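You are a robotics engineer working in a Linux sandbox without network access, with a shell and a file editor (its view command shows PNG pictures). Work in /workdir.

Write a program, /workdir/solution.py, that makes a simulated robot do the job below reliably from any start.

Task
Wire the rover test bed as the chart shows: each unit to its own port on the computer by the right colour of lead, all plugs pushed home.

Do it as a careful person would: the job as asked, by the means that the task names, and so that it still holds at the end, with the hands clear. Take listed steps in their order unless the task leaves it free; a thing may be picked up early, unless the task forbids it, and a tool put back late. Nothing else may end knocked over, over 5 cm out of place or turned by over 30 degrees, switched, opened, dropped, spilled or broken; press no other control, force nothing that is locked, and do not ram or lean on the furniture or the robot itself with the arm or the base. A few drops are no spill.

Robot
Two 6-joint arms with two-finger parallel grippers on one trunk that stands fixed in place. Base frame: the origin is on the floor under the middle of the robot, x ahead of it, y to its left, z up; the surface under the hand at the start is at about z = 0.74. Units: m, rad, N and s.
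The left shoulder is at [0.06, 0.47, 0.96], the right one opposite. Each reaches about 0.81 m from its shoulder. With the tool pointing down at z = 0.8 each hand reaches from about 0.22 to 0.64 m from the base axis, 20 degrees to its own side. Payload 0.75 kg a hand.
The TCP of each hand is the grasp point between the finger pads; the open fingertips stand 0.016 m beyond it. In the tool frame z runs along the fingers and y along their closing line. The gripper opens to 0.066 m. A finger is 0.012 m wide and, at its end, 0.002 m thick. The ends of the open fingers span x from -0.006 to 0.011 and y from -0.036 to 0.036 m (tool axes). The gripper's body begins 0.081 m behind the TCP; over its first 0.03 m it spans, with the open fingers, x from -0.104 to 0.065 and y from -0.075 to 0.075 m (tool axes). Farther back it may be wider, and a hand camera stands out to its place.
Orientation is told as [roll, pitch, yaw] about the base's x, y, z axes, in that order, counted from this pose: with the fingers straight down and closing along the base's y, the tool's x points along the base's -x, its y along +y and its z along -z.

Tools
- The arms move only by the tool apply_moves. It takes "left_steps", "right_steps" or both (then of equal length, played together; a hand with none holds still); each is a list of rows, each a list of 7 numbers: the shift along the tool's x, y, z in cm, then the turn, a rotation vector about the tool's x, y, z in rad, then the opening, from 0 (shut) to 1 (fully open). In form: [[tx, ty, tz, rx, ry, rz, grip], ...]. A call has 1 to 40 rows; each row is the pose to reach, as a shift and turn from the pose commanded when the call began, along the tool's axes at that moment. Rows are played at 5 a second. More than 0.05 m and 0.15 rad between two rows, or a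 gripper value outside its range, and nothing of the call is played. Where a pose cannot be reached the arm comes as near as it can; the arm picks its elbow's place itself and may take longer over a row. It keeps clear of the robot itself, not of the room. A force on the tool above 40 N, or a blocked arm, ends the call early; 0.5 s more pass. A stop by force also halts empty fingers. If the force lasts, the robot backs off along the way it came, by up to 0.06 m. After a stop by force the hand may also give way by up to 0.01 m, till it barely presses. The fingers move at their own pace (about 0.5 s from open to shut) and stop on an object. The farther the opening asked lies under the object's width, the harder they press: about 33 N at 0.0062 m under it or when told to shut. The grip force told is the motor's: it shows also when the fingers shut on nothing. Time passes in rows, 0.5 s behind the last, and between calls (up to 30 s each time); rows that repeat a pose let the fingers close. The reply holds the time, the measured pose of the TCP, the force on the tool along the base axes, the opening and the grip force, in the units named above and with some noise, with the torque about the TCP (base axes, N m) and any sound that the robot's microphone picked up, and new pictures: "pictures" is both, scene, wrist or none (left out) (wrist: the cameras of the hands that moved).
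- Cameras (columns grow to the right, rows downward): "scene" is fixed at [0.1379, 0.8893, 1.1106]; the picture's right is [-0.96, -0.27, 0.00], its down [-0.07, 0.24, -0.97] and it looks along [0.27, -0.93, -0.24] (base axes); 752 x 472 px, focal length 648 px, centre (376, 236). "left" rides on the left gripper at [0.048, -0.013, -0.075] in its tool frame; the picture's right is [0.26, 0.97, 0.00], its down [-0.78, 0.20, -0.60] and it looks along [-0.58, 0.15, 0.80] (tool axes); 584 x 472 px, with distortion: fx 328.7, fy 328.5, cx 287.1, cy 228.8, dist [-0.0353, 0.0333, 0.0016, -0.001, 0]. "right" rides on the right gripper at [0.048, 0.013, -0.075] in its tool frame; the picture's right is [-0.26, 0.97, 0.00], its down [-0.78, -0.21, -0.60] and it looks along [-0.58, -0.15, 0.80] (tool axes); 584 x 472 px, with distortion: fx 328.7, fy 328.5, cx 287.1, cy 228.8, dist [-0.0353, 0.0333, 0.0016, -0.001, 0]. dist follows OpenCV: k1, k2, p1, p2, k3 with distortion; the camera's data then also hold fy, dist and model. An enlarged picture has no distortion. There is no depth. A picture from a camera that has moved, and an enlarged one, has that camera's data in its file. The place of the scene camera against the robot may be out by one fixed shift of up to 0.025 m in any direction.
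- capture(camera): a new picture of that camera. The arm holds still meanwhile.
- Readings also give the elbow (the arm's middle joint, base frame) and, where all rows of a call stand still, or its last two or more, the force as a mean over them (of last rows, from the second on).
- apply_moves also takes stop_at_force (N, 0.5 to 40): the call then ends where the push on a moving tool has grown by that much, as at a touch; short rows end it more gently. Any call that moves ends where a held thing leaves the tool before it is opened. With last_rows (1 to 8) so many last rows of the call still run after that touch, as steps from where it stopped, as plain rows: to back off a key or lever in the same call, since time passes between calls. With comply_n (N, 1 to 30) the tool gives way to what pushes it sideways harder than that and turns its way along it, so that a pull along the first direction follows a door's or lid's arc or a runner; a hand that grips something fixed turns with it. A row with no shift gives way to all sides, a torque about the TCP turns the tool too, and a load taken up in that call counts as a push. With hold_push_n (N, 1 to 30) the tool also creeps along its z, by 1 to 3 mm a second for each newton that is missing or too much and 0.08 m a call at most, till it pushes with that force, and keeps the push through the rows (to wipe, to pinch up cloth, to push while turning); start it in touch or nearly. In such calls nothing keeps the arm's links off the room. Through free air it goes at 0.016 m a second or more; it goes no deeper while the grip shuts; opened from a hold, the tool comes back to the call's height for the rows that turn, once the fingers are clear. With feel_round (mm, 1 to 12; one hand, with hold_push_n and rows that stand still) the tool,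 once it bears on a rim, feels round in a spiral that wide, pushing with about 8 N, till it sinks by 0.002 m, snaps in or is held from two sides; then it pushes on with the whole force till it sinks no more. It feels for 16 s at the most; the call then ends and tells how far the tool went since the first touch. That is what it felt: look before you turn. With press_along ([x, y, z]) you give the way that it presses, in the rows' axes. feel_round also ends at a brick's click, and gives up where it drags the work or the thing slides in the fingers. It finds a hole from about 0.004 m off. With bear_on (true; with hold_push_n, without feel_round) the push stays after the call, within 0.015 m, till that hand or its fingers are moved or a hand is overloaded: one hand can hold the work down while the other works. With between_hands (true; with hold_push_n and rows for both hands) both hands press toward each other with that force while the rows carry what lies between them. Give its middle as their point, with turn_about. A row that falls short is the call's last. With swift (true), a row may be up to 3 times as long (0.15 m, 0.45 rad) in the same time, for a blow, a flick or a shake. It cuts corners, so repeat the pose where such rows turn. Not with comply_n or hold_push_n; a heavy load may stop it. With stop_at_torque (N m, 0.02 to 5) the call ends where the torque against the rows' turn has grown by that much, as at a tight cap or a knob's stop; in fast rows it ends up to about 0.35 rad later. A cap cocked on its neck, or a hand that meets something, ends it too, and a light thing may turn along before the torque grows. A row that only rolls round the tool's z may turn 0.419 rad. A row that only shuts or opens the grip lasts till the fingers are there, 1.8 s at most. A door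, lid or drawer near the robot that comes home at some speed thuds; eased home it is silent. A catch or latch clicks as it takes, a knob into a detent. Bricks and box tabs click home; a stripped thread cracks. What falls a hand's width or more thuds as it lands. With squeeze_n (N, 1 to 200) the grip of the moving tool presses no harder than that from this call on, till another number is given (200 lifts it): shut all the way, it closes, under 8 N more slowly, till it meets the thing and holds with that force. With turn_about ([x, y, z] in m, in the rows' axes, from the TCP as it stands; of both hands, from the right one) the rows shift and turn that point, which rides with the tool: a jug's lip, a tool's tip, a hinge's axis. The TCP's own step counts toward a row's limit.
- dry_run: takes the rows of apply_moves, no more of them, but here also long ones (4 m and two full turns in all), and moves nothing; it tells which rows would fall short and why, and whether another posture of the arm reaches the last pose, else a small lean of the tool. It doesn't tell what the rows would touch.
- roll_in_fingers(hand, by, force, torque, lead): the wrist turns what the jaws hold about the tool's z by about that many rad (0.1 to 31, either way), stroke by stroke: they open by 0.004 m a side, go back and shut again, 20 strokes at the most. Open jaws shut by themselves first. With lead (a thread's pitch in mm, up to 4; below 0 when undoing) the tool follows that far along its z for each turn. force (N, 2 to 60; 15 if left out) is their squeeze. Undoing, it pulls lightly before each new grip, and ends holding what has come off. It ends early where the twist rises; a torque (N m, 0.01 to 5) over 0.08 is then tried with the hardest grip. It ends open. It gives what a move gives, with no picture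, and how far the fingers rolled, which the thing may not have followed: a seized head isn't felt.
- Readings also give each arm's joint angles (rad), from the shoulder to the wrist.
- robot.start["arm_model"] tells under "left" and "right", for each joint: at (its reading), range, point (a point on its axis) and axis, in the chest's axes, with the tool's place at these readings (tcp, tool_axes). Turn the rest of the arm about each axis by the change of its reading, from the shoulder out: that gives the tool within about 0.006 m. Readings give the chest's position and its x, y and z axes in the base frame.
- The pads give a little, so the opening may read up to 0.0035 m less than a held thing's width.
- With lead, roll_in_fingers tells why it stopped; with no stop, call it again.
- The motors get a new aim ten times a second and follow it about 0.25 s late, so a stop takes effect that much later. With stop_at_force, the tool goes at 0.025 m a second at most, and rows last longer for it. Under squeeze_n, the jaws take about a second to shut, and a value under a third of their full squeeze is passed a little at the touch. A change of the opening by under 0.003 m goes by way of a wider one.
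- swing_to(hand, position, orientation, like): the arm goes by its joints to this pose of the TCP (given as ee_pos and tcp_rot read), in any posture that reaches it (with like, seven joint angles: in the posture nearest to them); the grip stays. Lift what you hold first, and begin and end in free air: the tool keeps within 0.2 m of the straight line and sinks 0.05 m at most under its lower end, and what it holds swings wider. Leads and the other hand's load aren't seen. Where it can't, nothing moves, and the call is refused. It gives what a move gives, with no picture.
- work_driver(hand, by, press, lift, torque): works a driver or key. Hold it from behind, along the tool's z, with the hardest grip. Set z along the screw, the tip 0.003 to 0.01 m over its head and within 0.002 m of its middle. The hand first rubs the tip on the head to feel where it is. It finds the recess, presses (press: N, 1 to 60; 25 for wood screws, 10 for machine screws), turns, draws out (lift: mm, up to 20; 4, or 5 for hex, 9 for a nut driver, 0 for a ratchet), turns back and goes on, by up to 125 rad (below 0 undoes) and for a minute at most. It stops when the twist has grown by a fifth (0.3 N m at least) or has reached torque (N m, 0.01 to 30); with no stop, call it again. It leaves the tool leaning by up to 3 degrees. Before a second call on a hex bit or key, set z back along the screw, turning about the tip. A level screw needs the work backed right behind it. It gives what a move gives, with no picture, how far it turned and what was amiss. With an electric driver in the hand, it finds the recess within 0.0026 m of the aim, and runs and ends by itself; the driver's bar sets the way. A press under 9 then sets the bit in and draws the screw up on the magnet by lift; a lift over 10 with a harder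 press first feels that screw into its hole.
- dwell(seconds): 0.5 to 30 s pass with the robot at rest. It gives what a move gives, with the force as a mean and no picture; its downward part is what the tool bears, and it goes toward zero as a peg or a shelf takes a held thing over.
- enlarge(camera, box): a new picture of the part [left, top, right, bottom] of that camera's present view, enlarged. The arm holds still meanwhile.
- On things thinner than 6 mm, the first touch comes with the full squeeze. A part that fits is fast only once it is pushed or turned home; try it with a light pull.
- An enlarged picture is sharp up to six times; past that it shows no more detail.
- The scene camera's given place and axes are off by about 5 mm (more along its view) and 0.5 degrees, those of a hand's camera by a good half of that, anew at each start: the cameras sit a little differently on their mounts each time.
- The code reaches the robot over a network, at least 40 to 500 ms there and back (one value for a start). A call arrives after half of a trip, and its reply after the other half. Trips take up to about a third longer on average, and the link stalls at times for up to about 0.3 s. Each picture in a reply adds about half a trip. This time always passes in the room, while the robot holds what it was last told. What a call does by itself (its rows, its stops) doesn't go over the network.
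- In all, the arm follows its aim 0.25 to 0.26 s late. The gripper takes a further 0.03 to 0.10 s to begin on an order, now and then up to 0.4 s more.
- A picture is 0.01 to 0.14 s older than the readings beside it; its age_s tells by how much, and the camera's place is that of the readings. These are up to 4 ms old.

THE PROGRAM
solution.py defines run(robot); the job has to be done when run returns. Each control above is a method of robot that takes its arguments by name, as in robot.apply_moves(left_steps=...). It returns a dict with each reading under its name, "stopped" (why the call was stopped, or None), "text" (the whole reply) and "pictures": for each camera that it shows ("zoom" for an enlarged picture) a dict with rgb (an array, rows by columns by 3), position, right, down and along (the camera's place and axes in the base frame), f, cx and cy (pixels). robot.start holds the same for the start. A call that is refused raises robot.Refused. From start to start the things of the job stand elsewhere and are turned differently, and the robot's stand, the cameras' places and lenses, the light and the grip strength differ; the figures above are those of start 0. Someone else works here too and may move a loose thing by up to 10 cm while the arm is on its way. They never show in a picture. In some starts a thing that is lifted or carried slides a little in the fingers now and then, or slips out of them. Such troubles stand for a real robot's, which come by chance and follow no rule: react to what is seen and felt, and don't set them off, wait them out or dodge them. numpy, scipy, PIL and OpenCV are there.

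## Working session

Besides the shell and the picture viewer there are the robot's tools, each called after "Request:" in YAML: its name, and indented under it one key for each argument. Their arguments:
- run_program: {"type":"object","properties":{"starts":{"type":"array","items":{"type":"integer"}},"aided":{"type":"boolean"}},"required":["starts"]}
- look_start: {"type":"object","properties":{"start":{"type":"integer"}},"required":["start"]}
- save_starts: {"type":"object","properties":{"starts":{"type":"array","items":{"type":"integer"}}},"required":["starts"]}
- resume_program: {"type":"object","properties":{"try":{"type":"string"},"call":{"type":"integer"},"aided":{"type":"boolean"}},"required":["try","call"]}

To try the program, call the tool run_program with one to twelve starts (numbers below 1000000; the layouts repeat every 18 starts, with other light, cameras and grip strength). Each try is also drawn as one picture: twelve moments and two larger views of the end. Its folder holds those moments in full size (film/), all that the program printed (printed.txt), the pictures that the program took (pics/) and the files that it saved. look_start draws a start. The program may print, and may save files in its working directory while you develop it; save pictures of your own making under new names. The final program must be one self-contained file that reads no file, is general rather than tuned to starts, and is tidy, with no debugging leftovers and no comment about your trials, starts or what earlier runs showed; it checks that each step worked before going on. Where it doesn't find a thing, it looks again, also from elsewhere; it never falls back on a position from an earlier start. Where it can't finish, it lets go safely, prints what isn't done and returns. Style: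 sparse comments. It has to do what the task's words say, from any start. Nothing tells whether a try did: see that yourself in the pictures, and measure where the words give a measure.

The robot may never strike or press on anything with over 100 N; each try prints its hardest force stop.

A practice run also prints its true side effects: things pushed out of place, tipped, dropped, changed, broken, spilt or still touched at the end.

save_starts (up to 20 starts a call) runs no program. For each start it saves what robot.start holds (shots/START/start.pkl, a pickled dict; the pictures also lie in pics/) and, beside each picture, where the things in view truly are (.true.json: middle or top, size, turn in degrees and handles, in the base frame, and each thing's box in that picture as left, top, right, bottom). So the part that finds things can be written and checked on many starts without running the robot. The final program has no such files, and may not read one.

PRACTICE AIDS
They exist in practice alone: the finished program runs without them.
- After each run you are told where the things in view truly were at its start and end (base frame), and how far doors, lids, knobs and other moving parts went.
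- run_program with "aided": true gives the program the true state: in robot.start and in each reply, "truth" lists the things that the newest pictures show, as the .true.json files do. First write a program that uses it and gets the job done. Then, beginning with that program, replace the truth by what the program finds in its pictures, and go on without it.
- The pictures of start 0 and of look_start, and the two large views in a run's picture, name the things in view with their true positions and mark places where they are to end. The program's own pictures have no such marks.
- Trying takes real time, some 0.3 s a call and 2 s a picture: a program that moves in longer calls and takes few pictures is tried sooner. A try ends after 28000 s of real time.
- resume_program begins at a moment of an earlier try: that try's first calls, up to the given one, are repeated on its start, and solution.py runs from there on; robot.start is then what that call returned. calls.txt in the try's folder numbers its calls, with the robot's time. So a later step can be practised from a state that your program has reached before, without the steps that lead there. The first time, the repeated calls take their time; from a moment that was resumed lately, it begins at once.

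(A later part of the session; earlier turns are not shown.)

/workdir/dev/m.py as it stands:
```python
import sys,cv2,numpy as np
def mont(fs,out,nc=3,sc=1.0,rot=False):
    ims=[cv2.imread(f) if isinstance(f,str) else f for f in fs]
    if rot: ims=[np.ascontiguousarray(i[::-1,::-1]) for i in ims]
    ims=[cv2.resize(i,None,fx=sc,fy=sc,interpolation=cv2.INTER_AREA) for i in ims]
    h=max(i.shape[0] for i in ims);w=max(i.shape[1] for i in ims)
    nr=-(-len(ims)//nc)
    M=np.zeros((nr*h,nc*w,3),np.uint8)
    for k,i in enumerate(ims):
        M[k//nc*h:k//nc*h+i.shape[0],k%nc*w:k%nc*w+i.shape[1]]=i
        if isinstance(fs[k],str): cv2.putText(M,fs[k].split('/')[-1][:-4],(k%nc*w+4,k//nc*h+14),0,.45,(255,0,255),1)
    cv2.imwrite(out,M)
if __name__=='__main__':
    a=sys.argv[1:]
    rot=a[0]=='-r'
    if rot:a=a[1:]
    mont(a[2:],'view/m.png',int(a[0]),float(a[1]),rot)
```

Request:
run_program:
  starts: [0,4,1,3,5,6,8,9]

```text
start 0: the program ran to its end; ended at 407 s after 301 calls; force stops 0; side effects: none; picture: runs/017_start0/film.png
truly, at the start (base frame, m): blue lead middle [0.254, -0.024, 0.746]; blue plug middle [0.343, 0.059, 0.747], turned -80.0 degrees; blue plug middle [0.367, -0.069, 0.747], turned -79.0 degrees; red lead middle [0.314, 0.267, 0.743]; red plug middle [0.426, 0.31, 0.747], turned -102.0 degrees; red plug middle [0.399, 0.183, 0.747], turned -102.0 degrees; green lead middle [0.324, -0.081, 0.743]; green plug middle [0.431, -0.028, 0.747], turned -97.0 degrees; green plug middle [0.416, -0.157, 0.747], turned -97.0 degrees; yellow lead middle [0.261, 0.072, 0.743]; yellow plug middle [0.358, 0.142, 0.747], turned -87.0 degrees; yellow plug middle [0.364, 0.012, 0.747], turned -87.0 degrees
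truly, at the end (base frame, m): blue lead middle [0.371, 0.204, 0.76]; blue plug middle [0.472, 0.26, 0.78], turned -90.0 degrees; blue plug middle [0.471, 0.149, 0.78], turned -90.0 degrees; red lead middle [0.397, 0.239, 0.768]; red plug middle [0.47, 0.375, 0.78], turned -90.0 degrees; red plug middle [0.471, 0.103, 0.78], turned -90.0 degrees; green lead middle [0.398, -0.078, 0.765]; green plug middle [0.47, 0.057, 0.78], turned -89.0 degrees; green plug middle [0.47, -0.214, 0.78], turned -92.0 degrees; yellow lead middle [0.372, -0.044, 0.761]; yellow plug middle [0.471, 0.011, 0.78], turned -90.0 degrees; yellow plug middle [0.471, -0.1, 0.78], turned -90.0 degrees
8 plugged 665 s real 48 cpu

start 4: the program ran to its end; ended at 1257 s after 704 calls; force stops 0; side effects: none; picture: runs/017_start4/film.png
truly, at the start (base frame, m): blue lead middle [0.381, 0.017, 0.743]; blue plug middle [0.487, 0.074, 0.747], turned -94.0 degrees; blue plug middle [0.478, -0.056, 0.747], turned -94.0 degrees; red lead middle [0.345, 0.218, 0.743]; red plug middle [0.432, 0.299, 0.747], turned -80.0 degrees; red plug middle [0.455, 0.171, 0.747], turned -80.0 degrees; green lead middle [0.284, -0.148, 0.743]; green plug middle [0.325, -0.036, 0.747], turned -53.0 degrees; green plug middle [0.403, -0.141, 0.747], turned -53.0 degrees; yellow lead middle [0.277, 0.157, 0.744]; yellow plug middle [0.377, 0.224, 0.747], turned -89.0 degrees; yellow plug middle [0.378, 0.094, 0.747], turned -89.0 degrees
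truly, at the end (base frame, m): blue lead middle [0.422, 0.195, 0.764]; blue plug middle [0.522, 0.26, 0.781], turned -89.0 degrees; blue plug middle [0.522, 0.149, 0.781], turned -90.0 degrees; red lead middle [0.345, 0.219, 0.743]; red plug middle [0.432, 0.299, 0.747], turned -80.0 degrees; red plug middle [0.456, 0.174, 0.747], turned -82.0 degrees; green lead middle [0.408, -0.122, 0.752]; green plug middle [0.463, 0.018, 0.747], turned -55.0 degrees; green plug middle [0.52, -0.214, 0.78], turned -94.0 degrees; yellow lead middle [0.312, 0.14, 0.747]; yellow plug middle [0.375, 0.224, 0.747], turned -71.0 degrees; yellow plug middle [0.424, 0.153, 0.75], turned -55.0 degrees
3 plugged 1860 s real 224 cpu

start 1: the program ran to its end; ended at 435 s after 335 calls; force stops 0; side effects: none; picture: runs/017_start1/film.png
truly, at the start (base frame, m): blue lead middle [0.299, -0.107, 0.744]; blue plug middle [0.361, -0.003, 0.747], turned -61.0 degrees; blue plug middle [0.421, -0.119, 0.747], turned -65.0 degrees; red lead middle [0.305, 0.34, 0.743]; red plug middle [0.425, 0.344, 0.747], turned -121.0 degrees; red plug middle [0.358, 0.233, 0.747], turned -121.0 degrees; green lead middle [0.334, -0.118, 0.743]; green plug middle [0.441, -0.055, 0.747], turned -92.0 degrees; green plug middle [0.425, -0.187, 0.747], turned -88.0 degrees; yellow lead middle [0.334, 0.144, 0.743]; yellow plug middle [0.425, 0.23, 0.747], turned -83.0 degrees; yellow plug middle [0.44, 0.1, 0.747], turned -83.0 degrees
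truly, at the end (base frame, m): blue lead middle [0.431, 0.118, 0.759]; blue plug middle [0.522, 0.209, 0.78], turned -87.0 degrees; blue plug middle [0.521, 0.098, 0.779], turned -86.0 degrees; red lead middle [0.446, 0.189, 0.769]; red plug middle [0.52, 0.325, 0.78], turned -89.0 degrees; red plug middle [0.52, 0.053, 0.78], turned -90.0 degrees; green lead middle [0.45, -0.129, 0.762]; green plug middle [0.52, 0.007, 0.78], turned -89.0 degrees; green plug middle [0.52, -0.265, 0.78], turned -91.0 degrees; yellow lead middle [0.423, -0.087, 0.759]; yellow plug middle [0.521, -0.039, 0.78], turned -90.0 degrees; yellow plug middle [0.521, -0.15, 0.78], turned -90.0 degrees
8 plugged 743 s real 50 cpu

start 3: the program ran to its end; ended at 685 s after 493 calls; force stops 0; side effects: none; picture: runs/017_start3/film.png
truly, at the start (base frame, m): blue lead middle [0.357, 0.023, 0.743]; blue plug middle [0.455, 0.093, 0.747], turned -87.0 degrees; blue plug middle [0.462, -0.037, 0.747], turned -87.0 degrees; red lead middle [0.266, 0.374, 0.743]; red plug middle [0.344, 0.47, 0.747], turned -64.0 degrees; red plug middle [0.368, 0.365, 0.747], turned -57.0 degrees; green lead middle [0.25, -0.004, 0.742]; green plug middle [0.361, 0.04, 0.747], turned -102.0 degrees; green plug middle [0.335, -0.087, 0.747], turned -101.0 degrees; yellow lead middle [0.348, 0.252, 0.743]; yellow plug middle [0.461, 0.302, 0.747], turned -92.0 degrees; yellow plug middle [0.434, 0.179, 0.747], turned -96.0 degrees
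truly, at the end (base frame, m): blue lead middle [0.437, 0.219, 0.759]; blue plug middle [0.522, 0.31, 0.78], turned -89.0 degrees; blue plug middle [0.522, 0.198, 0.78], turned -88.0 degrees; red lead middle [0.447, 0.289, 0.77]; red plug middle [0.521, 0.425, 0.78], turned -90.0 degrees; red plug middle [0.52, 0.153, 0.781], turned -91.0 degrees; green lead middle [0.446, -0.027, 0.768]; green plug middle [0.52, 0.107, 0.78], turned -88.0 degrees; green plug middle [0.52, -0.164, 0.781], turned -93.0 degrees; yellow lead middle [0.463, 0.067, 0.766]; yellow plug middle [0.521, 0.061, 0.78], turned -90.0 degrees; yellow plug middle [0.521, -0.049, 0.78], turned -92.0 degrees
The yellow plug is not home in MOTOR on the motor.
Trying again: the fingers did not close on the yellow plug alone.
Trying again: the fingers did not close on the yellow plug alone.
The yellow plug is not home in DRIVE on the computer.
8 plugged 1115 s real 90 cpu

start 5: the program ran to its end; ended at 533 s after 372 calls; force stops 0; side effects: none; picture: runs/017_start5/film.png
truly, at the start (base frame, m): blue lead middle [0.329, -0.165, 0.744]; blue plug middle [0.402, -0.068, 0.747], turned -70.0 degrees; blue plug middle [0.447, -0.19, 0.747], turned -69.0 degrees; red lead middle [0.28, 0.11, 0.743]; red plug middle [0.357, 0.202, 0.747], turned -73.0 degrees; red plug middle [0.395, 0.078, 0.747], turned -73.0 degrees; green lead middle [0.375, -0.314, 0.743]; green plug middle [0.469, -0.24, 0.747], turned -85.0 degrees; green plug middle [0.481, -0.37, 0.747], turned -85.0 degrees; yellow lead middle [0.361, -0.063, 0.743]; yellow plug middle [0.448, 0.019, 0.747], turned -80.0 degrees; yellow plug middle [0.471, -0.109, 0.747], turned -80.0 degrees
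truly, at the end (base frame, m): blue lead middle [0.423, 0.098, 0.76]; blue plug middle [0.522, 0.16, 0.78], turned -90.0 degrees; blue plug middle [0.522, 0.049, 0.78], turned -90.0 degrees; red lead middle [0.447, 0.139, 0.768]; red plug middle [0.521, 0.275, 0.781], turned -90.0 degrees; red plug middle [0.52, 0.003, 0.78], turned -90.0 degrees; green lead middle [0.447, -0.18, 0.769]; green plug middle [0.52, -0.043, 0.78], turned -89.0 degrees; green plug middle [0.52, -0.315, 0.78], turned -91.0 degrees; yellow lead middle [0.422, -0.147, 0.76]; yellow plug middle [0.521, -0.089, 0.78], turned -90.0 degrees; yellow plug middle [0.521, -0.2, 0.78], turned -90.0 degrees
8 plugged 854 s real 63 cpu

start 6: the program ran to its end; ended at 523 s after 316 calls; force stops 0; side effects: none; picture: runs/017_start6/film.png
truly, at the start (base frame, m): blue lead middle [0.331, -0.073, 0.743]; blue plug middle [0.417, 0.011, 0.747], turned -79.0 degrees; blue plug middle [0.445, -0.116, 0.747], turned -78.0 degrees; red lead middle [0.343, 0.216, 0.743]; red plug middle [0.438, 0.289, 0.747], turned -85.0 degrees; red plug middle [0.448, 0.159, 0.747], turned -85.0 degrees; green lead middle [0.296, -0.23, 0.743]; green plug middle [0.408, -0.191, 0.747], turned -104.0 degrees; green plug middle [0.378, -0.317, 0.747], turned -104.0 degrees; yellow lead middle [0.279, -0.037, 0.744]; yellow plug middle [0.333, 0.063, 0.747], turned -64.0 degrees; yellow plug middle [0.4, -0.039, 0.747], turned -62.0 degrees; wiring chart middle [0.736, -0.052, 0.873], turned -80.0 degrees
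truly, at the end (base frame, m): blue lead middle [0.372, 0.147, 0.759]; blue plug middle [0.472, 0.21, 0.78], turned -91.0 degrees; blue plug middle [0.472, 0.099, 0.78], turned -89.0 degrees; red lead middle [0.398, 0.189, 0.767]; red plug middle [0.471, 0.325, 0.78], turned -90.0 degrees; red plug middle [0.471, 0.053, 0.78], turned -90.0 degrees; green lead middle [0.398, -0.131, 0.763]; green plug middle [0.47, 0.006, 0.78], turned -87.0 degrees; green plug middle [0.47, -0.264, 0.78], turned -91.0 degrees; yellow lead middle [0.392, -0.123, 0.772]; yellow plug middle [0.471, -0.039, 0.78], turned -90.0 degrees; yellow plug middle [0.471, -0.15, 0.78], turned 90.0 degrees
Trying again: the plug does not sit well in the fingers.
8 plugged 774 s real 51 cpu

start 8: the program crashed; ended at 664 s after 379 calls; force stops 0; side effects: none; picture: runs/017_start8/film.png
truly, at the start (base frame, m): blue lead middle [0.372, -0.136, 0.743]; blue plug middle [0.448, -0.064, 0.747], turned -71.0 degrees; blue plug middle [0.491, -0.187, 0.747], turned -71.0 degrees; red lead middle [0.261, 0.133, 0.743]; red plug middle [0.338, 0.224, 0.747], turned -73.0 degrees; red plug middle [0.376, 0.099, 0.747], turned -74.0 degrees; green lead middle [0.317, -0.15, 0.744]; green plug middle [0.438, -0.126, 0.747], turned -114.0 degrees; green plug middle [0.384, -0.245, 0.747], turned -114.0 degrees; yellow lead middle [0.265, 0.003, 0.743]; yellow plug middle [0.379, 0.042, 0.747], turned -104.0 degrees; yellow plug middle [0.347, -0.084, 0.747], turned -104.0 degrees
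truly, at the end (base frame, m): blue lead middle [0.382, -0.089, 0.743]; blue plug middle [0.463, -0.004, 0.747], turned -72.0 degrees; blue plug middle [0.492, -0.184, 0.747], turned -92.0 degrees; red lead middle [0.261, 0.133, 0.743]; red plug middle [0.338, 0.224, 0.747], turned -73.0 degrees; red plug middle [0.376, 0.099, 0.747], turned -74.0 degrees; green lead middle [0.317, -0.15, 0.744]; green plug middle [0.438, -0.126, 0.747], turned -114.0 degrees; green plug middle [0.384, -0.245, 0.747], turned -114.0 degrees; yellow lead middle [0.276, 0.003, 0.743]; yellow plug middle [0.379, 0.042, 0.747], turned -105.0 degrees; yellow plug middle [0.371, -0.064, 0.747], turned -93.0 degrees; wiring chart middle [0.804, -0.009, 0.873], turned -93.0 degrees
Trying again: the plug has slipped out.
0 plugged 860 s real 72 cpu
Traceback (most recent call last):
  File "solution.py", line 1496, in wire
    if not self.step():
           ~~~~~~~~~^^
  File "solution.py", line 1488, in step
    self.carry_out(move)
    ~~~~~~~~~~~~~~^^^^^^
  File "solution.py", line 1454, in carry_out
    self.pick(move, view)
    ~~~~~~~~~^^^^^^^^^^^^
  File "solution.py", line 1299, in pick
    raise Trouble("the plug has slipped out" if arm.width < 11.5 else "the plug lay on its side")
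<run_path>.Trouble: the plug has slipped out

During handling of the above exception, another exception occurred:

Traceback (most recent call last):
  File "solution.py", line 1512, in run
    job.wire()
    ~~~~~~~~^^
  File "solution.py", line 1503, in wire
    self.recover(arm)
    ~~~~~~~~~~~~^^^^^
  File "solution.py", line 1468, in recover
    arm.follow([arm.q], touching=True)
    ~~~~~~~~~~^^^^^^^^^^^^^^^^^^^^^^^^
  File "solution.py", line 625, in follow
    raise Trouble("the arm was stopped on its way")
<run_path>.Trouble: the arm was stopped on its way

start 9: the program ran to its end; ended at 603 s after 450 calls; force stops 0; side effects: none; picture: runs/017_start9/film.png
truly, at the start (base frame, m): blue lead middle [0.336, -0.146, 0.743]; blue plug middle [0.427, -0.066, 0.747], turned -81.0 degrees; blue plug middle [0.447, -0.194, 0.747], turned -81.0 degrees; red lead middle [0.387, 0.144, 0.744]; red plug middle [0.446, 0.246, 0.747], turned -67.0 degrees; red plug middle [0.511, 0.124, 0.747], turned -68.0 degrees; green lead middle [0.426, -0.44, 0.743]; green plug middle [0.471, -0.329, 0.747], turned -55.0 degrees; green plug middle [0.545, -0.436, 0.747], turned -55.0 degrees; yellow lead middle [0.351, 0.145, 0.743]; yellow plug middle [0.457, 0.193, 0.747], turned -99.0 degrees; yellow plug middle [0.443, 0.064, 0.747], turned -99.0 degrees
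truly, at the end (base frame, m): blue lead middle [0.439, 0.068, 0.762]; blue plug middle [0.522, 0.16, 0.78], turned -90.0 degrees; blue plug middle [0.522, 0.049, 0.78], turned -89.0 degrees; red lead middle [0.449, 0.138, 0.763]; red plug middle [0.521, 0.275, 0.78], turned -89.0 degrees; red plug middle [0.521, 0.003, 0.78], turned -91.0 degrees; green lead middle [0.446, -0.181, 0.77]; green plug middle [0.52, -0.044, 0.78], turned -86.0 degrees; green plug middle [0.52, -0.315, 0.78], turned -90.0 degrees; yellow lead middle [0.458, -0.085, 0.771]; yellow plug middle [0.521, -0.089, 0.78], turned -89.0 degrees; yellow plug middle [0.52, -0.199, 0.78], turned -94.0 degrees
Trying again: a pose is out of reach.
Trying again: the plug does not sit well in the fingers.
The yellow plug is not home in MOTOR on the motor.
The yellow plug is not home in DRIVE on the computer.
8 plugged 955 s real 72 cpu
```

```bash
cd /workdir; cat dev/lg.sh; sh dev/lg.sh 017_start8 200
```

```text
grep -v -e "  bed .* $" -e " push " -e settled -e again -e " held " -e "fingers [lr]" -e "first [lr]" runs/$1/log.txt | sed 's/np.float64//g; s/  */ /g' | cut -c1-${2:-170}
 survey 39.00 r(-182,245,14) r(-145,123,18) b(-76,-42,19) b(-33,-163,20) y(-175,-68,-14) y(-142,57,-17) g(-85,-113,-25) g(-137,-229,-21) []
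 order {'red': 5.0, 'blue': 4.5, 'yellow': 22.0, 'green': 15.3} b-42>180:4.3 r245>295:4.0 r123>23:4.0 b-163>69:9.0
 plan blue CAMERA 180 right 1.23 18.00 [-75.9 -41.9 6.7 1.5 2.2 19.4] [-61. 0. 7. 0. 0. 0.]
 hover [ 1.7 0.9 -0.6 -2.7 -0.8 -0.8]
#13 near [1.0] 107 [ 1. 0.6 -0.1 1. -0.1 0.1] [-73.8 -39.6 6. -0.1 1.1 18.8]
 grip [-0.6 -1.1 -0.6] 15.90 [-4.5 -4.4 2.1]
 survey 67.00 r(-182,247,15) r(-146,125,18) b(-32,-163,12) b(-60,6,16) y(-142,60,-13) y(-152,-46,-8) g(-137,-228,-20) g(-85,-112,-25) []
 order {'red': 7.7, 'blue': -1.3, 'yellow': 22.2, 'green': 9.5} b6>180:4.3 b-163>69:9.0 r247>295:4.0 r125>23:4.0
 plan blue CAMERA 180 right 1.01 18.00 [-59.9 6.1 7.1 -0.4 -0.3 16. ] [-61. 0. 7. 0. 0. 0.]
 hover [ 0. -2.6 -0.7 -0.3 0.9 -2.6]
#17 near [1.0] 106 [ 1.2 0.3 -0.8 0.8 0.2 0.2] [-58.1 4.2 5.6 -0.1 0.9 13.7]
 grip [-0.1 0. -0.6] 15.90 [2.5 3. 0.7]
 survey 97.60 r(-182,247,15) r(-145,125,18) b(-32,-163,10) b(-58,7,15) y(-142,61,-13) y(-149,-45,-7) g(-137,-228,-20) g(-85,-112,-25) []
 order {'red': 18.0, 'blue': -1.3, 'yellow': 22.1, 'green': 24.5} b7>180:4.3 b-163>69:9.0 b7>69:14.0 b-163>180:19.0
 plan blue CAMERA 180 right 1.02 18.00 [-57.8 7. 7. -0.3 -0.6 15.3] [-61. 0. 7. 0. 0. 0.]
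 hover [ 0. -3.1 -0.8 -0.3 1.9 -3.6]
#21 near [1.0] 107 [ 0.9 0.3 -0.4 0.7 -0.6 0.3] [-56.2 4.4 5.8 -0.1 0.7 11.9]
 grip [-0.7 0. -3.2] 15.90 [ 0.7 -0.5 2. ]
 survey 128.40 r(-182,247,14) r(-145,125,18) b(-32,-163,8) b(-59,9,22) y(-142,61,-13) y(-149,-45,-5) g(-137,-229,-20) g(-85,-112,-25) []
 order {'red': 7.9, 'blue': -1.3, 'yellow': 22.0, 'green': 9.4} b9>180:4.3 b-163>69:9.0 r247>295:4.0 r125>23:4.0
 plan blue CAMERA 180 right 1.02 18.00 [-59.3 8.8 7. 4.2 1.6 22.3] [-61. 0. 7. 0. 0. 0.]
 hover [ 1. -4.4 -0.9 -4.4 -0.9 -9.7]
#25 near [1.0] 106 [ 0.1 -0.4 -0.9 0.1 0.8 -0.1] [-56.6 4.9 4.9 -0.1 1. 12.5]
 grip [-0.1 -1. -2.3] 15.90 [5.7 6.3 0.4]
 survey 158.70 r(-182,247,16) r(-145,125,17) b(-32,-162,8) b(-60,7,18) y(-142,60,-14) y(-149,-45,-5) g(-137,-228,-20) g(-85,-112,-26) []
 order {'red': 7.8, 'blue': -1.3, 'yellow': 22.0, 'green': 9.5} b7>180:4.3 b-162>69:9.0 r247>295:4.0 r125>23:4.0
 plan blue CAMERA 180 right 1.01 18.00 [-59.8 6.7 6.8 3.6 1.9 17.7] [-61. 0. 7. 0. 0. 0.]
 hover [ 1. -3.9 -0.8 -3.8 -1.2 -7. ]
#29 near [1.0] 106 [ 0.5 -0.2 -0.5 0.1 0.5 -0.2] [-57.1 3.2 5.3 -0. 0.9 10.5]
 grip [-0.5 -0.8 -3.1] 15.90 [2.9 3.8 0.3]
 survey 189.30 r(-182,247,15) r(-145,125,18) b(-32,-162,7) b(-58,8,14) y(-142,60,-13) y(-149,-45,-6) g(-137,-229,-21) g(-85,-112,-25) []
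 order {'red': 17.9, 'blue': -1.3, 'yellow': 22.0, 'green': 24.3} b8>180:4.3 b-162>69:9.0 b8>69:14.0 b-162>180:19.0
 plan blue CAMERA 180 right 1.03 18.00 [-58.2 7.6 7.1 -0.3 -0.5 14.1] [-61. 0. 7. 0. 0. 0.]
 hover [ 0.3 -2.8 -0.8 0.1 1.1 -3.2]
#33 near [1.0] 106 [ 1.2 0. -0.9 0.2 0.7 -0. ] [-56. 5.2 5.4 -0.2 1.3 10.8]
 grip [ 0.1 -0.3 -1.2] 15.90 [1.4 1.6 0.3]
 survey 220.90 r(-182,247,16) r(-145,125,18) b(-32,-163,7) b(-61,5,16) y(-150,-45,-5) y(-141,60,-14) g(-137,-229,-20) g(-85,-112,-24) []
 order {'red': 7.6, 'blue': -1.3, 'yellow': 22.0, 'green': 9.6} b5>180:4.3 b-163>69:9.0 r247>295:4.0 r125>23:4.0
 plan blue CAMERA 180 right 1.01 18.00 [-61.1 4.5 6.8 3.1 1.9 15.7] [-61. 0. 7. 0. 0. 0.]
 hover [ 1. -3.7 -0.6 -3.4 -1.2 -7.2]
#37 near [1.0] 106 [ 0.4 0.2 -0.4 0.2 1. -0.1] [-58.7 1.5 5.6 -0.1 1.4 8.4]
 grip [-0.7 0.6 -0.2] 15.90 [-2.9 -3.1 1.9]
 survey 247.50 r(-182,247,16) r(-145,125,18) b(-31,-163,6) b(-60,6,11) y(-141,60,-13) y(-149,-45,-5) g(-137,-228,-20) g(-85,-112,-25) []
 order {'red': 7.8, 'blue': -1.3, 'yellow': 22.0, 'green': 9.3} b6>180:4.3 b-163>69:9.0 r247>295:4.0 r125>23:4.0
 plan blue CAMERA 180 right 1.02 18.00 [-59.6 6.3 7. -0.4 0.5 11.4] [-61. 0. 7. 0. 0. 0.]
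 hover [ 0.4 -2.1 -0.6 -0.5 0.4 -1.9]
#41 near [1.0] 108 [ 1. 0.1 -0.6 1. 0.1 0.2] [-57.9 4.7 5.8 -0. 1. 9.7]
 grip [0. 0.3 0.3] 15.90 [ 0.1 -1. 4.4]
 survey 276.70 r(-182,247,16) r(-145,124,18) b(-31,-163,5) b(-61,5,15) y(-150,-45,-5) y(-141,60,-13) g(-137,-229,-20) g(-85,-112,-26) []
 order {'red': 7.6, 'blue': -1.3, 'yellow': 22.0, 'green': 9.6} b5>180:4.3 b-163>69:9.0 r247>295:4.0 r124>23:4.0
 plan blue CAMERA 180 right 1.01 18.00 [-61.3 4.7 6.8 3.1 1.7 14.9] [-61. 0. 7. 0. 0. 0.]
 hover [ 0.8 -3.7 -0.5 -3.8 -0.9 -6.9]
#45 near [1.0] 106 [ 0.9 0.4 -0.3 0.7 0.5 -0.1] [-58.8 1.8 5.7 0.1 1.1 8. ]
 grip [ 0.2 0.3 -1. ] 15.90 [-4.4 -5.2 1.1]
 survey 304.10 r(-182,247,15) r(-145,124,18) b(-31,-163,4) b(-60,5,11) y(-150,-45,-5) y(-141,60,-13) g(-137,-228,-19) g(-85,-112,-25) []
 order {'red': 7.7, 'blue': -1.4, 'yellow': 22.0, 'green': 9.4} b5>180:4.3 b-163>69:9.0 r247>295:4.0 r124>23:4.0
 plan blue CAMERA 180 right 1.02 18.00 [-59.6 4.9 7. -0.5 0.4 10.8] [-61. 0. 7. 0. 0. 0.]
 hover [ 0.5 -1.9 -1. -0.2 0.5 -2. ]
#49 near [1.0] 108 [ 0.8 0.3 -0.5 0.7 0.3 0.2] [-58. 3.6 5.5 -0.1 1.3 9. ]
 grip [-0.8 0.8 -0.5] 15.90 [-6.5 -9.5 1.6]
 survey 331.10 r(-182,247,15) r(-145,124,17) b(-31,-163,5) b(-61,8,16) y(-150,-45,-5) y(-141,59,-15) g(-137,-229,-20) g(-85,-112,-25) []
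 order {'red': 7.8, 'blue': -1.4, 'yellow': 22.0, 'green': 9.2} b8>180:4.3 b-163>69:9.0 r247>295:4.0 r124>23:4.0
 plan blue CAMERA 180 right 1.02 18.00 [-60.5 7.8 6.8 2.9 2.1 16.2] [-61. 0. 7. 0. 0. 0.]
 hover [ 1.2 -3.8 -0.7 -3.1 -1.7 -7.1]
#53 near [1.0] 106 [ 1. -0.3 -0.5 0.2 0.8 -0.1] [-57.3 4.3 5.3 0.1 0.9 9. ]
 grip [-1.5 -0.1 -2.4] 15.90 [ 1.8 2.2 -0.1]
 survey 361.70 r(-182,247,16) r(-145,124,18) b(-31,-162,4) b(-60,6,10) y(-141,60,-13) y(-150,-45,-5) g(-137,-228,-20) g(-85,-112,-25) []
 order {'red': 7.8, 'blue': -1.3, 'yellow': 21.9, 'green': 9.3} b6>180:4.3 b-162>69:9.0 r247>295:4.0 r124>23:4.0
 plan blue CAMERA 180 right 1.02 18.00 [-60.1 5.7 7. -0.4 0.6 10.3] [-61. 0. 7. 0. 0. 0.]
 hover [ 0.5 -1.5 -1. -0.6 0.4 -1.7]
#57 near [1.0] 107 [1.3 0.6 0.3 0.9 0.1 0.3] [-58.1 5.1 6.2 -0.1 1.2 8.8]
 grip [-0.3 0.6 -0.4] 15.90 [-1.6 -1.2 1.4]
 survey 388.60 r(-182,247,15) r(-145,124,17) b(-31,-163,4) b(-61,9,18) y(-150,-45,-4) y(-142,59,-14) g(-137,-228,-19) g(-85,-112,-25) []
 order {'red': 7.8, 'blue': -1.4, 'yellow': 22.0, 'green': 9.1} b9>180:4.3 b-163>69:9.0 r247>295:4.0 r124>23:4.0
 plan blue CAMERA 180 right 1.03 18.00 [-60.7 9.3 6.9 3.8 2.3 18.4] [-61. 0. 7. 0. 0. 0.]
 hover [ 1.2 -4.5 -0.8 -4.1 -2.1 -9.1]
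#61 near [1.0] 106 [-0.2 -0.7 -0.2 0. 1.2 -0.2] [-58.3 4.8 5.6 -0.2 1.1 9.1]
 grip [-0.9 -0.1 -1.9] 15.90 [5.2 6.5 0.1]
 survey 418.70 r(-182,247,15) r(-145,124,17) b(-31,-163,4) b(-61,5,15) y(-141,59,-15) y(-149,-45,-5) g(-137,-229,-20) g(-85,-112,-25) []
 order {'red': 7.5, 'blue': -1.4, 'yellow': 22.0, 'green': 9.5} b5>180:4.3 b-163>69:9.0 r247>295:4.0 r124>23:4.0
 plan blue CAMERA 180 right 1.01 18.00 [-60.7 4.9 6.8 2.7 2. 14.9] [-61. 0. 7. 0. 0. 0.]
 hover [ 1.1 -3.7 -0.6 -3. -0.9 -7.8]
#65 near [1.0] 106 [ 0.4 -0.1 -0.6 0.1 0.7 -0. ] [-58.2 1.6 5.3 -0.2 1.6 7.1]
 grip [1.8 2.5 3.7] 15.90 [ 1.9 2.7 -0.1]
 survey 449.40 r(-182,247,16) r(-145,124,17) b(-31,-163,4) b(-61,9,16) y(-142,59,-14) y(-149,-45,-5) g(-137,-228,-20) g(-85,-112,-25) []
 order {'red': 7.8, 'blue': -1.4, 'yellow': 22.0, 'green': 9.1} b9>180:4.3 b-163>69:9.0 r247>295:4.0 r124>23:4.0
 plan blue CAMERA 180 right 1.03 18.00 [-60.6 8.6 6.8 2.9 2.1 15.7] [-61. 0. 7. 0. 0. 0.]
 hover [ 1.6 -3.8 -1. -3. -1.9 -6.8]
#69 near [1.0] 106 [ 0.4 0.3 0.1 -0. 1.2 -0.1] [-57.7 5.8 5.6 -0. 1.1 8.9]
 grip [1.1 0.5 0.3] 15.90 [7. 8.8 0.3]
 survey 477.80 r(-182,247,16) r(-145,124,18) b(-31,-162,4) b(-60,8,16) y(-148,-45,-4) y(-142,59,-14) g(-137,-228,-20) g(-85,-112,-26) []
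 order {'red': 7.8, 'blue': -1.4, 'yellow': 21.9, 'green': 9.2} b8>180:4.3 b-162>69:9.0 r247>295:4.0 r124>23:4.0
 plan blue CAMERA 180 right 1.03 18.00 [-59.6 8.3 6.8 3. 2.5 15.8] [-61. 0. 7. 0. 0. 0.]
 hover [ 1.1 -3.9 -0.8 -3.6 -2.1 -6.9]
#73 near [1.0] 106 [ 0.6 0.1 0.1 0.3 1.3 -0.1] [-57. 5. 5.8 -0.2 1.3 8.8]
 grip [-0.2 0.4 0. ] 15.90 [-1.6 -1.6 0.7]
 survey 505.10 r(-182,247,16) r(-145,124,17) b(-31,-163,3) b(-60,6,15) y(-141,59,-13) y(-149,-45,-5) g(-137,-228,-20) g(-85,-113,-27) []
 order {'red': 7.6, 'blue': -1.4, 'yellow': 22.0, 'green': 9.5} b6>180:4.3 b-163>69:9.0 r247>295:4.0 r124>23:4.0
 plan blue CAMERA 180 right 1.02 18.00 [-60.2 5.9 6.8 2.4 1.8 15.3] [-61. 0. 7. 0. 0. 0.]
 hover [ 1.5 -3.6 -0.7 -2.6 -1.8 -7.6]
#77 near [1.0] 106 [ 0. -0.5 -0.4 0. 1.7 -0.2] [-57.7 2.3 5.5 -0.2 1.5 7.5]
 grip [ 0.7 0.4 -0.8] 15.90 [-1. 1.6 -0.4]
 survey 531.80 r(-182,247,16) r(-145,124,17) b(-31,-162,3) b(-58,6,11) y(-142,59,-14) y(-149,-45,-5) g(-137,-229,-20) g(-85,-112,-26) []
 order {'red': 7.7, 'blue': -1.4, 'yellow': 21.9, 'green': 9.3} b6>180:4.3 b-162>69:9.0 r247>295:4.0 r124>23:4.0
 plan blue CAMERA 180 right 1.03 18.00 [-58.4 6.4 7. -0.4 0.5 11.1] [-61. 0. 7. 0. 0. 0.]
 hover [ 0.9 -1.3 -1.1 -0.4 0.6 -2. ]
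#81 near [1.0] 108 [ 0.9 -0.1 -0.5 0.8 -0. 0.1] [-56.4 5.4 5.4 -0. 1.1 9.3]
 grip [-0.4 1.1 0. ] 15.90 [4.6 4.5 0. ]
 survey 560.90 r(-182,247,15) r(-145,124,17) b(-31,-163,3) b(-61,6,16) y(-149,-45,-5) y(-142,59,-14) g(-137,-229,-21) g(-85,-112,-25) []
 order {'red': 7.5, 'blue': -1.4, 'yellow': 21.9, 'green': 9.4} b6>180:4.3 b-163>69:9.0 r247>295:4.0 r124>23:4.0
 plan blue CAMERA 180 right 1.02 18.00 [-60.8 5.9 6.8 2.8 1.7 15.8] [-61. 0. 7. 0. 0. 0.]
 hover [ 1.2 -4.2 -0.8 -3.3 -0.9 -8.9]
#85 near [1.0] 108 [ 0.1 -0.4 -0.4 0.3 0.8 -0.1] [-58.3 1.9 5.4 -0.2 1.4 6.9]
 grip [ 0.5 -0.5 -0.4] 15.90 [-6.3 -7.8 1.6]
 survey 588.30 r(-182,247,16) r(-145,124,18) b(-31,-162,3) b(-59,6,15) y(-142,56,-19) y(-150,-45,-4) g(-137,-228,-19) g(-85,-112,-26) []
 order {'red': 7.3, 'blue': -1.6, 'yellow': 21.9, 'green': 9.1} b6>180:4.3 b-162>69:9.0 r247>295:4.0 r124>23:4.0
 plan blue CAMERA 180 right 1.02 18.00 [-59.4 6.5 6.8 2.9 2.1 15.4] [-61. 0. 7. 0. 0. 0.]
 hover [ 1.2 -4.1 -0.7 -2.7 -2. -7.7]
#89 near [1.0] 106 [ 1.2 0.2 0.1 -0.2 1.1 -0.3] [-56.1 3.2 5.9 0. 1.1 7.4]
 grip [-0.5 0.1 0.8] 15.90 [ 7.7 7.9 -0.2]
 survey 619.60 r(-182,247,15) r(-145,123,17) b(-31,-162,3) b(-62,7,14) y(-150,-45,-4) y(-141,59,-14) g(-137,-228,-20) g(-85,-113,-26) []
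 order {'red': 7.6, 'blue': -1.4, 'yellow': 21.9, 'green': 9.2} b7>180:4.3 b-162>69:9.0 r247>295:4.0 r123>23:4.0
 plan blue CAMERA 180 right 1.02 18.00 [-62. 6.5 6.8 2.3 1.7 14.1] [-61. 0. 7. 0. 0. 0.]
 hover [ 0.9 -3.5 -0.4 -2.5 -1.3 -6.8]
#93 near [1.0] 106 [ 0.6 -0.1 -0.9 0.1 1.2 -0.2] [-59.7 3.3 5.2 -0.1 1.4 7. ]
 grip [-0.4 0.8 -0.3] 15.90 [-4.5 -5.9 1.7]
 survey 646.50 r(-182,247,15) r(-145,124,17) b(-31,-162,3) b(-62,5,14) y(-150,-45,-5) y(-141,59,-14) g(-137,-228,-20) g(-85,-112,-26) []
 order {'red': 7.5, 'blue': -1.4, 'yellow': 21.9, 'green': 9.4} b5>180:4.3 b-162>69:9.0 r247>295:4.0 r124>23:4.0
 plan blue CAMERA 180 right 1.02 18.00 [-61.6 5.2 6.8 2.7 1.6 14.1] [-61. 0. 7. 0. 0. 0.]
 hover [ 0.8 -4. -0.6 -2.7 -1.2 -8. ]
#97 near [1.0] 106 [ 0.7 -0.1 -0.6 -0. 0.9 -0.1] [-59.2 1.4 5.4 -0. 1.2 6. ]
 grip [0.4 1.4 0.1] 16.10 [3. 4.4 1.8]
 TROUBLE the plug has slipped out
```

View /workdir/runs/017_start8/film.png

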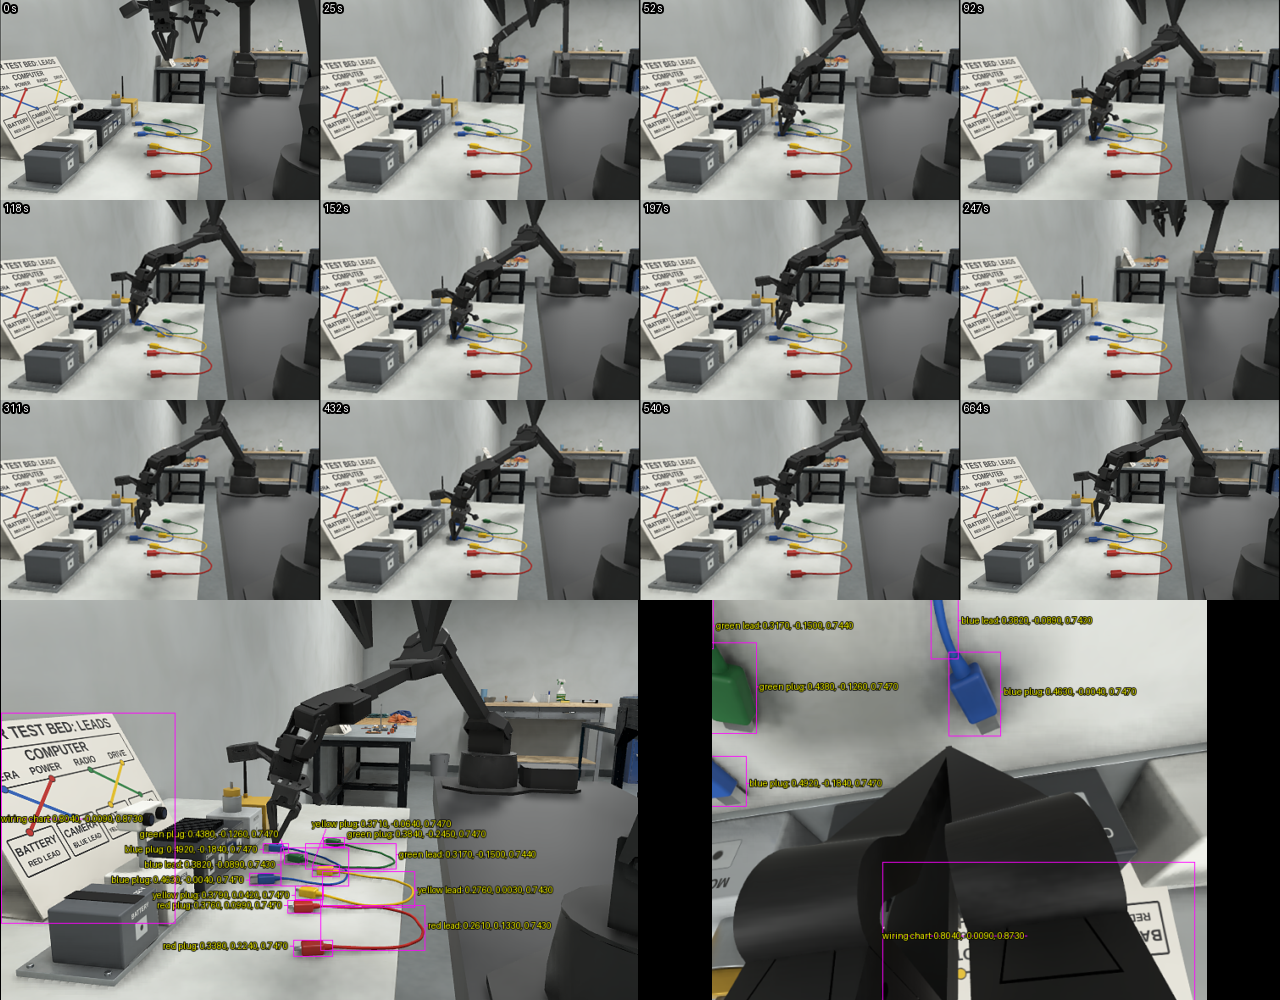

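```bash
cd /workdir; tail -3 runs/017_start8/log.txt; tail -5 runs/017_start8/calls.txt | cut -c1-300; cat dev/base.py; cat dev/t4.py | head -40; cat dev/t5.py | head -40
```

```text
   grip [0.4 1.4 0.1] 16.10 [3.  4.4 1.8]
 TROUBLE the plug has slipped out
 STOP stopped in row 1 (right hand): the held thing left the tool; the commanded pose is now the measured one []
375 656.4 s enlarge
376 659.2 s apply_moves
377 660.3 s apply_moves
378 662.5 s apply_moves
379 663.5 s apply_moves
import json,pickle,glob,sys,time,os
from m import mont
import numpy as np,cv2
np.set_printoptions(precision=2,suppress=True,linewidth=220)
def load(run,n,cam='*'):
    f=[x for x in glob.glob(f'runs/{run:03d}_*/pics/{n:03d}_{cam}.png') if cam=='scene' or 'scene' not in x][0];c=json.load(open(f[:-4]+'.json'));c['rgb']=cv2.imread(f)[...,::-1];c['file']=f;return c
def bright(v): return (255*(v.rgb[...,::-1].clip(0)/255)**.6).astype('u1').copy()
def dots(im,u,col=(0,0,255),r=7):
    for x in np.clip(u,-999,9999):cv2.circle(im,tuple((x*8).astype(int).tolist()),r,col,-1,16,3)
def dbg(f):
    sys.path.insert(0,'.')
    import solution as S
    d=pickle.load(open(f,'rb'));raw=dict(d['raw'],rgb=cv2.imdecode(d['raw']['rgb'],1))
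    v=S.View(raw);v.free=np.unpackbits(d['free'])[:v.grey.size].reshape(v.grey.shape).astype('f4')
    return d,v
from base import *
sys.path.insert(0,'.')
from solution import *
ims=[]
for n in sys.argv[2:]:
    d,v=dbg(f'runs/{sys.argv[1]}/dbg/{int(n):03d}.pkl');T=d['poses'][0];L,hy,hz=TIPS[d['colour']]
    c=v.project(apply(T,(-8,0,0))).astype(int);k=2
    im=cv2.resize(bright(v),None,fx=k,fy=k,interpolation=cv2.INTER_CUBIC)
    a=np.linspace(0,6.28,24)
    pts=np.c_[a*0+L,hy*np.cos(a),hz*np.sin(a)] if hy==hz else corners((L,-hy,-hz),(L,hy,hz))
    dots(im,(v.project(apply(T,pts))+.5)*k-.5,(0,0,255),8)
    dots(im,(v.project(apply(T,plug_outline(inverse(T)[:3,3],1.5)[:,:3]))+.5)*k-.5,(255,0,255),8)
    im=cv2.getRectSubPix(im,(400,560),tuple((c*k).tolist()))[::-1,::-1].copy();ims.append(im)
mont(ims,'view/m.png',4,1)
from base import *
sys.path.insert(0,'.')
from solution import *
st=pickle.load(open(f'shots/0/start.pkl','rb'))
class R: start=st
a=Arm(R,'left');a.bed=pose((0,0,740));print(a.chain.limits.T,a.chain.upper,a.chain.fore,a.chain.hand,a.chain.shoulder)
print('min base y for the left arm; lean 24/33/45 | any')
for x in (280,330,380,430,480,530):
  out=[]
  for h in (-80,-40,-15,0,15,40,80):
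    r=[]
    for leans in ([24],[33],[45],range(-18,46,6)):
      ys=[y for y in range(-300,301,10) if any(a.strain(gripping(lying((x,y,7),h*DEG),l*DEG))<4 for l in leans)]
      r.append(min(ys) if ys else 999)
    out.append(f'{h}:'+'/'.join(map(str,r)))
  print(x,*out)
for x in (480,510,540):
  print('seat',x,[min(y for y in range(-300,301,10) if all(a.strain(gripping(pose((x+d,y,40)),l*DEG))<4 for d in(-45,0))) for l in (24,27,33,39,45)])
```

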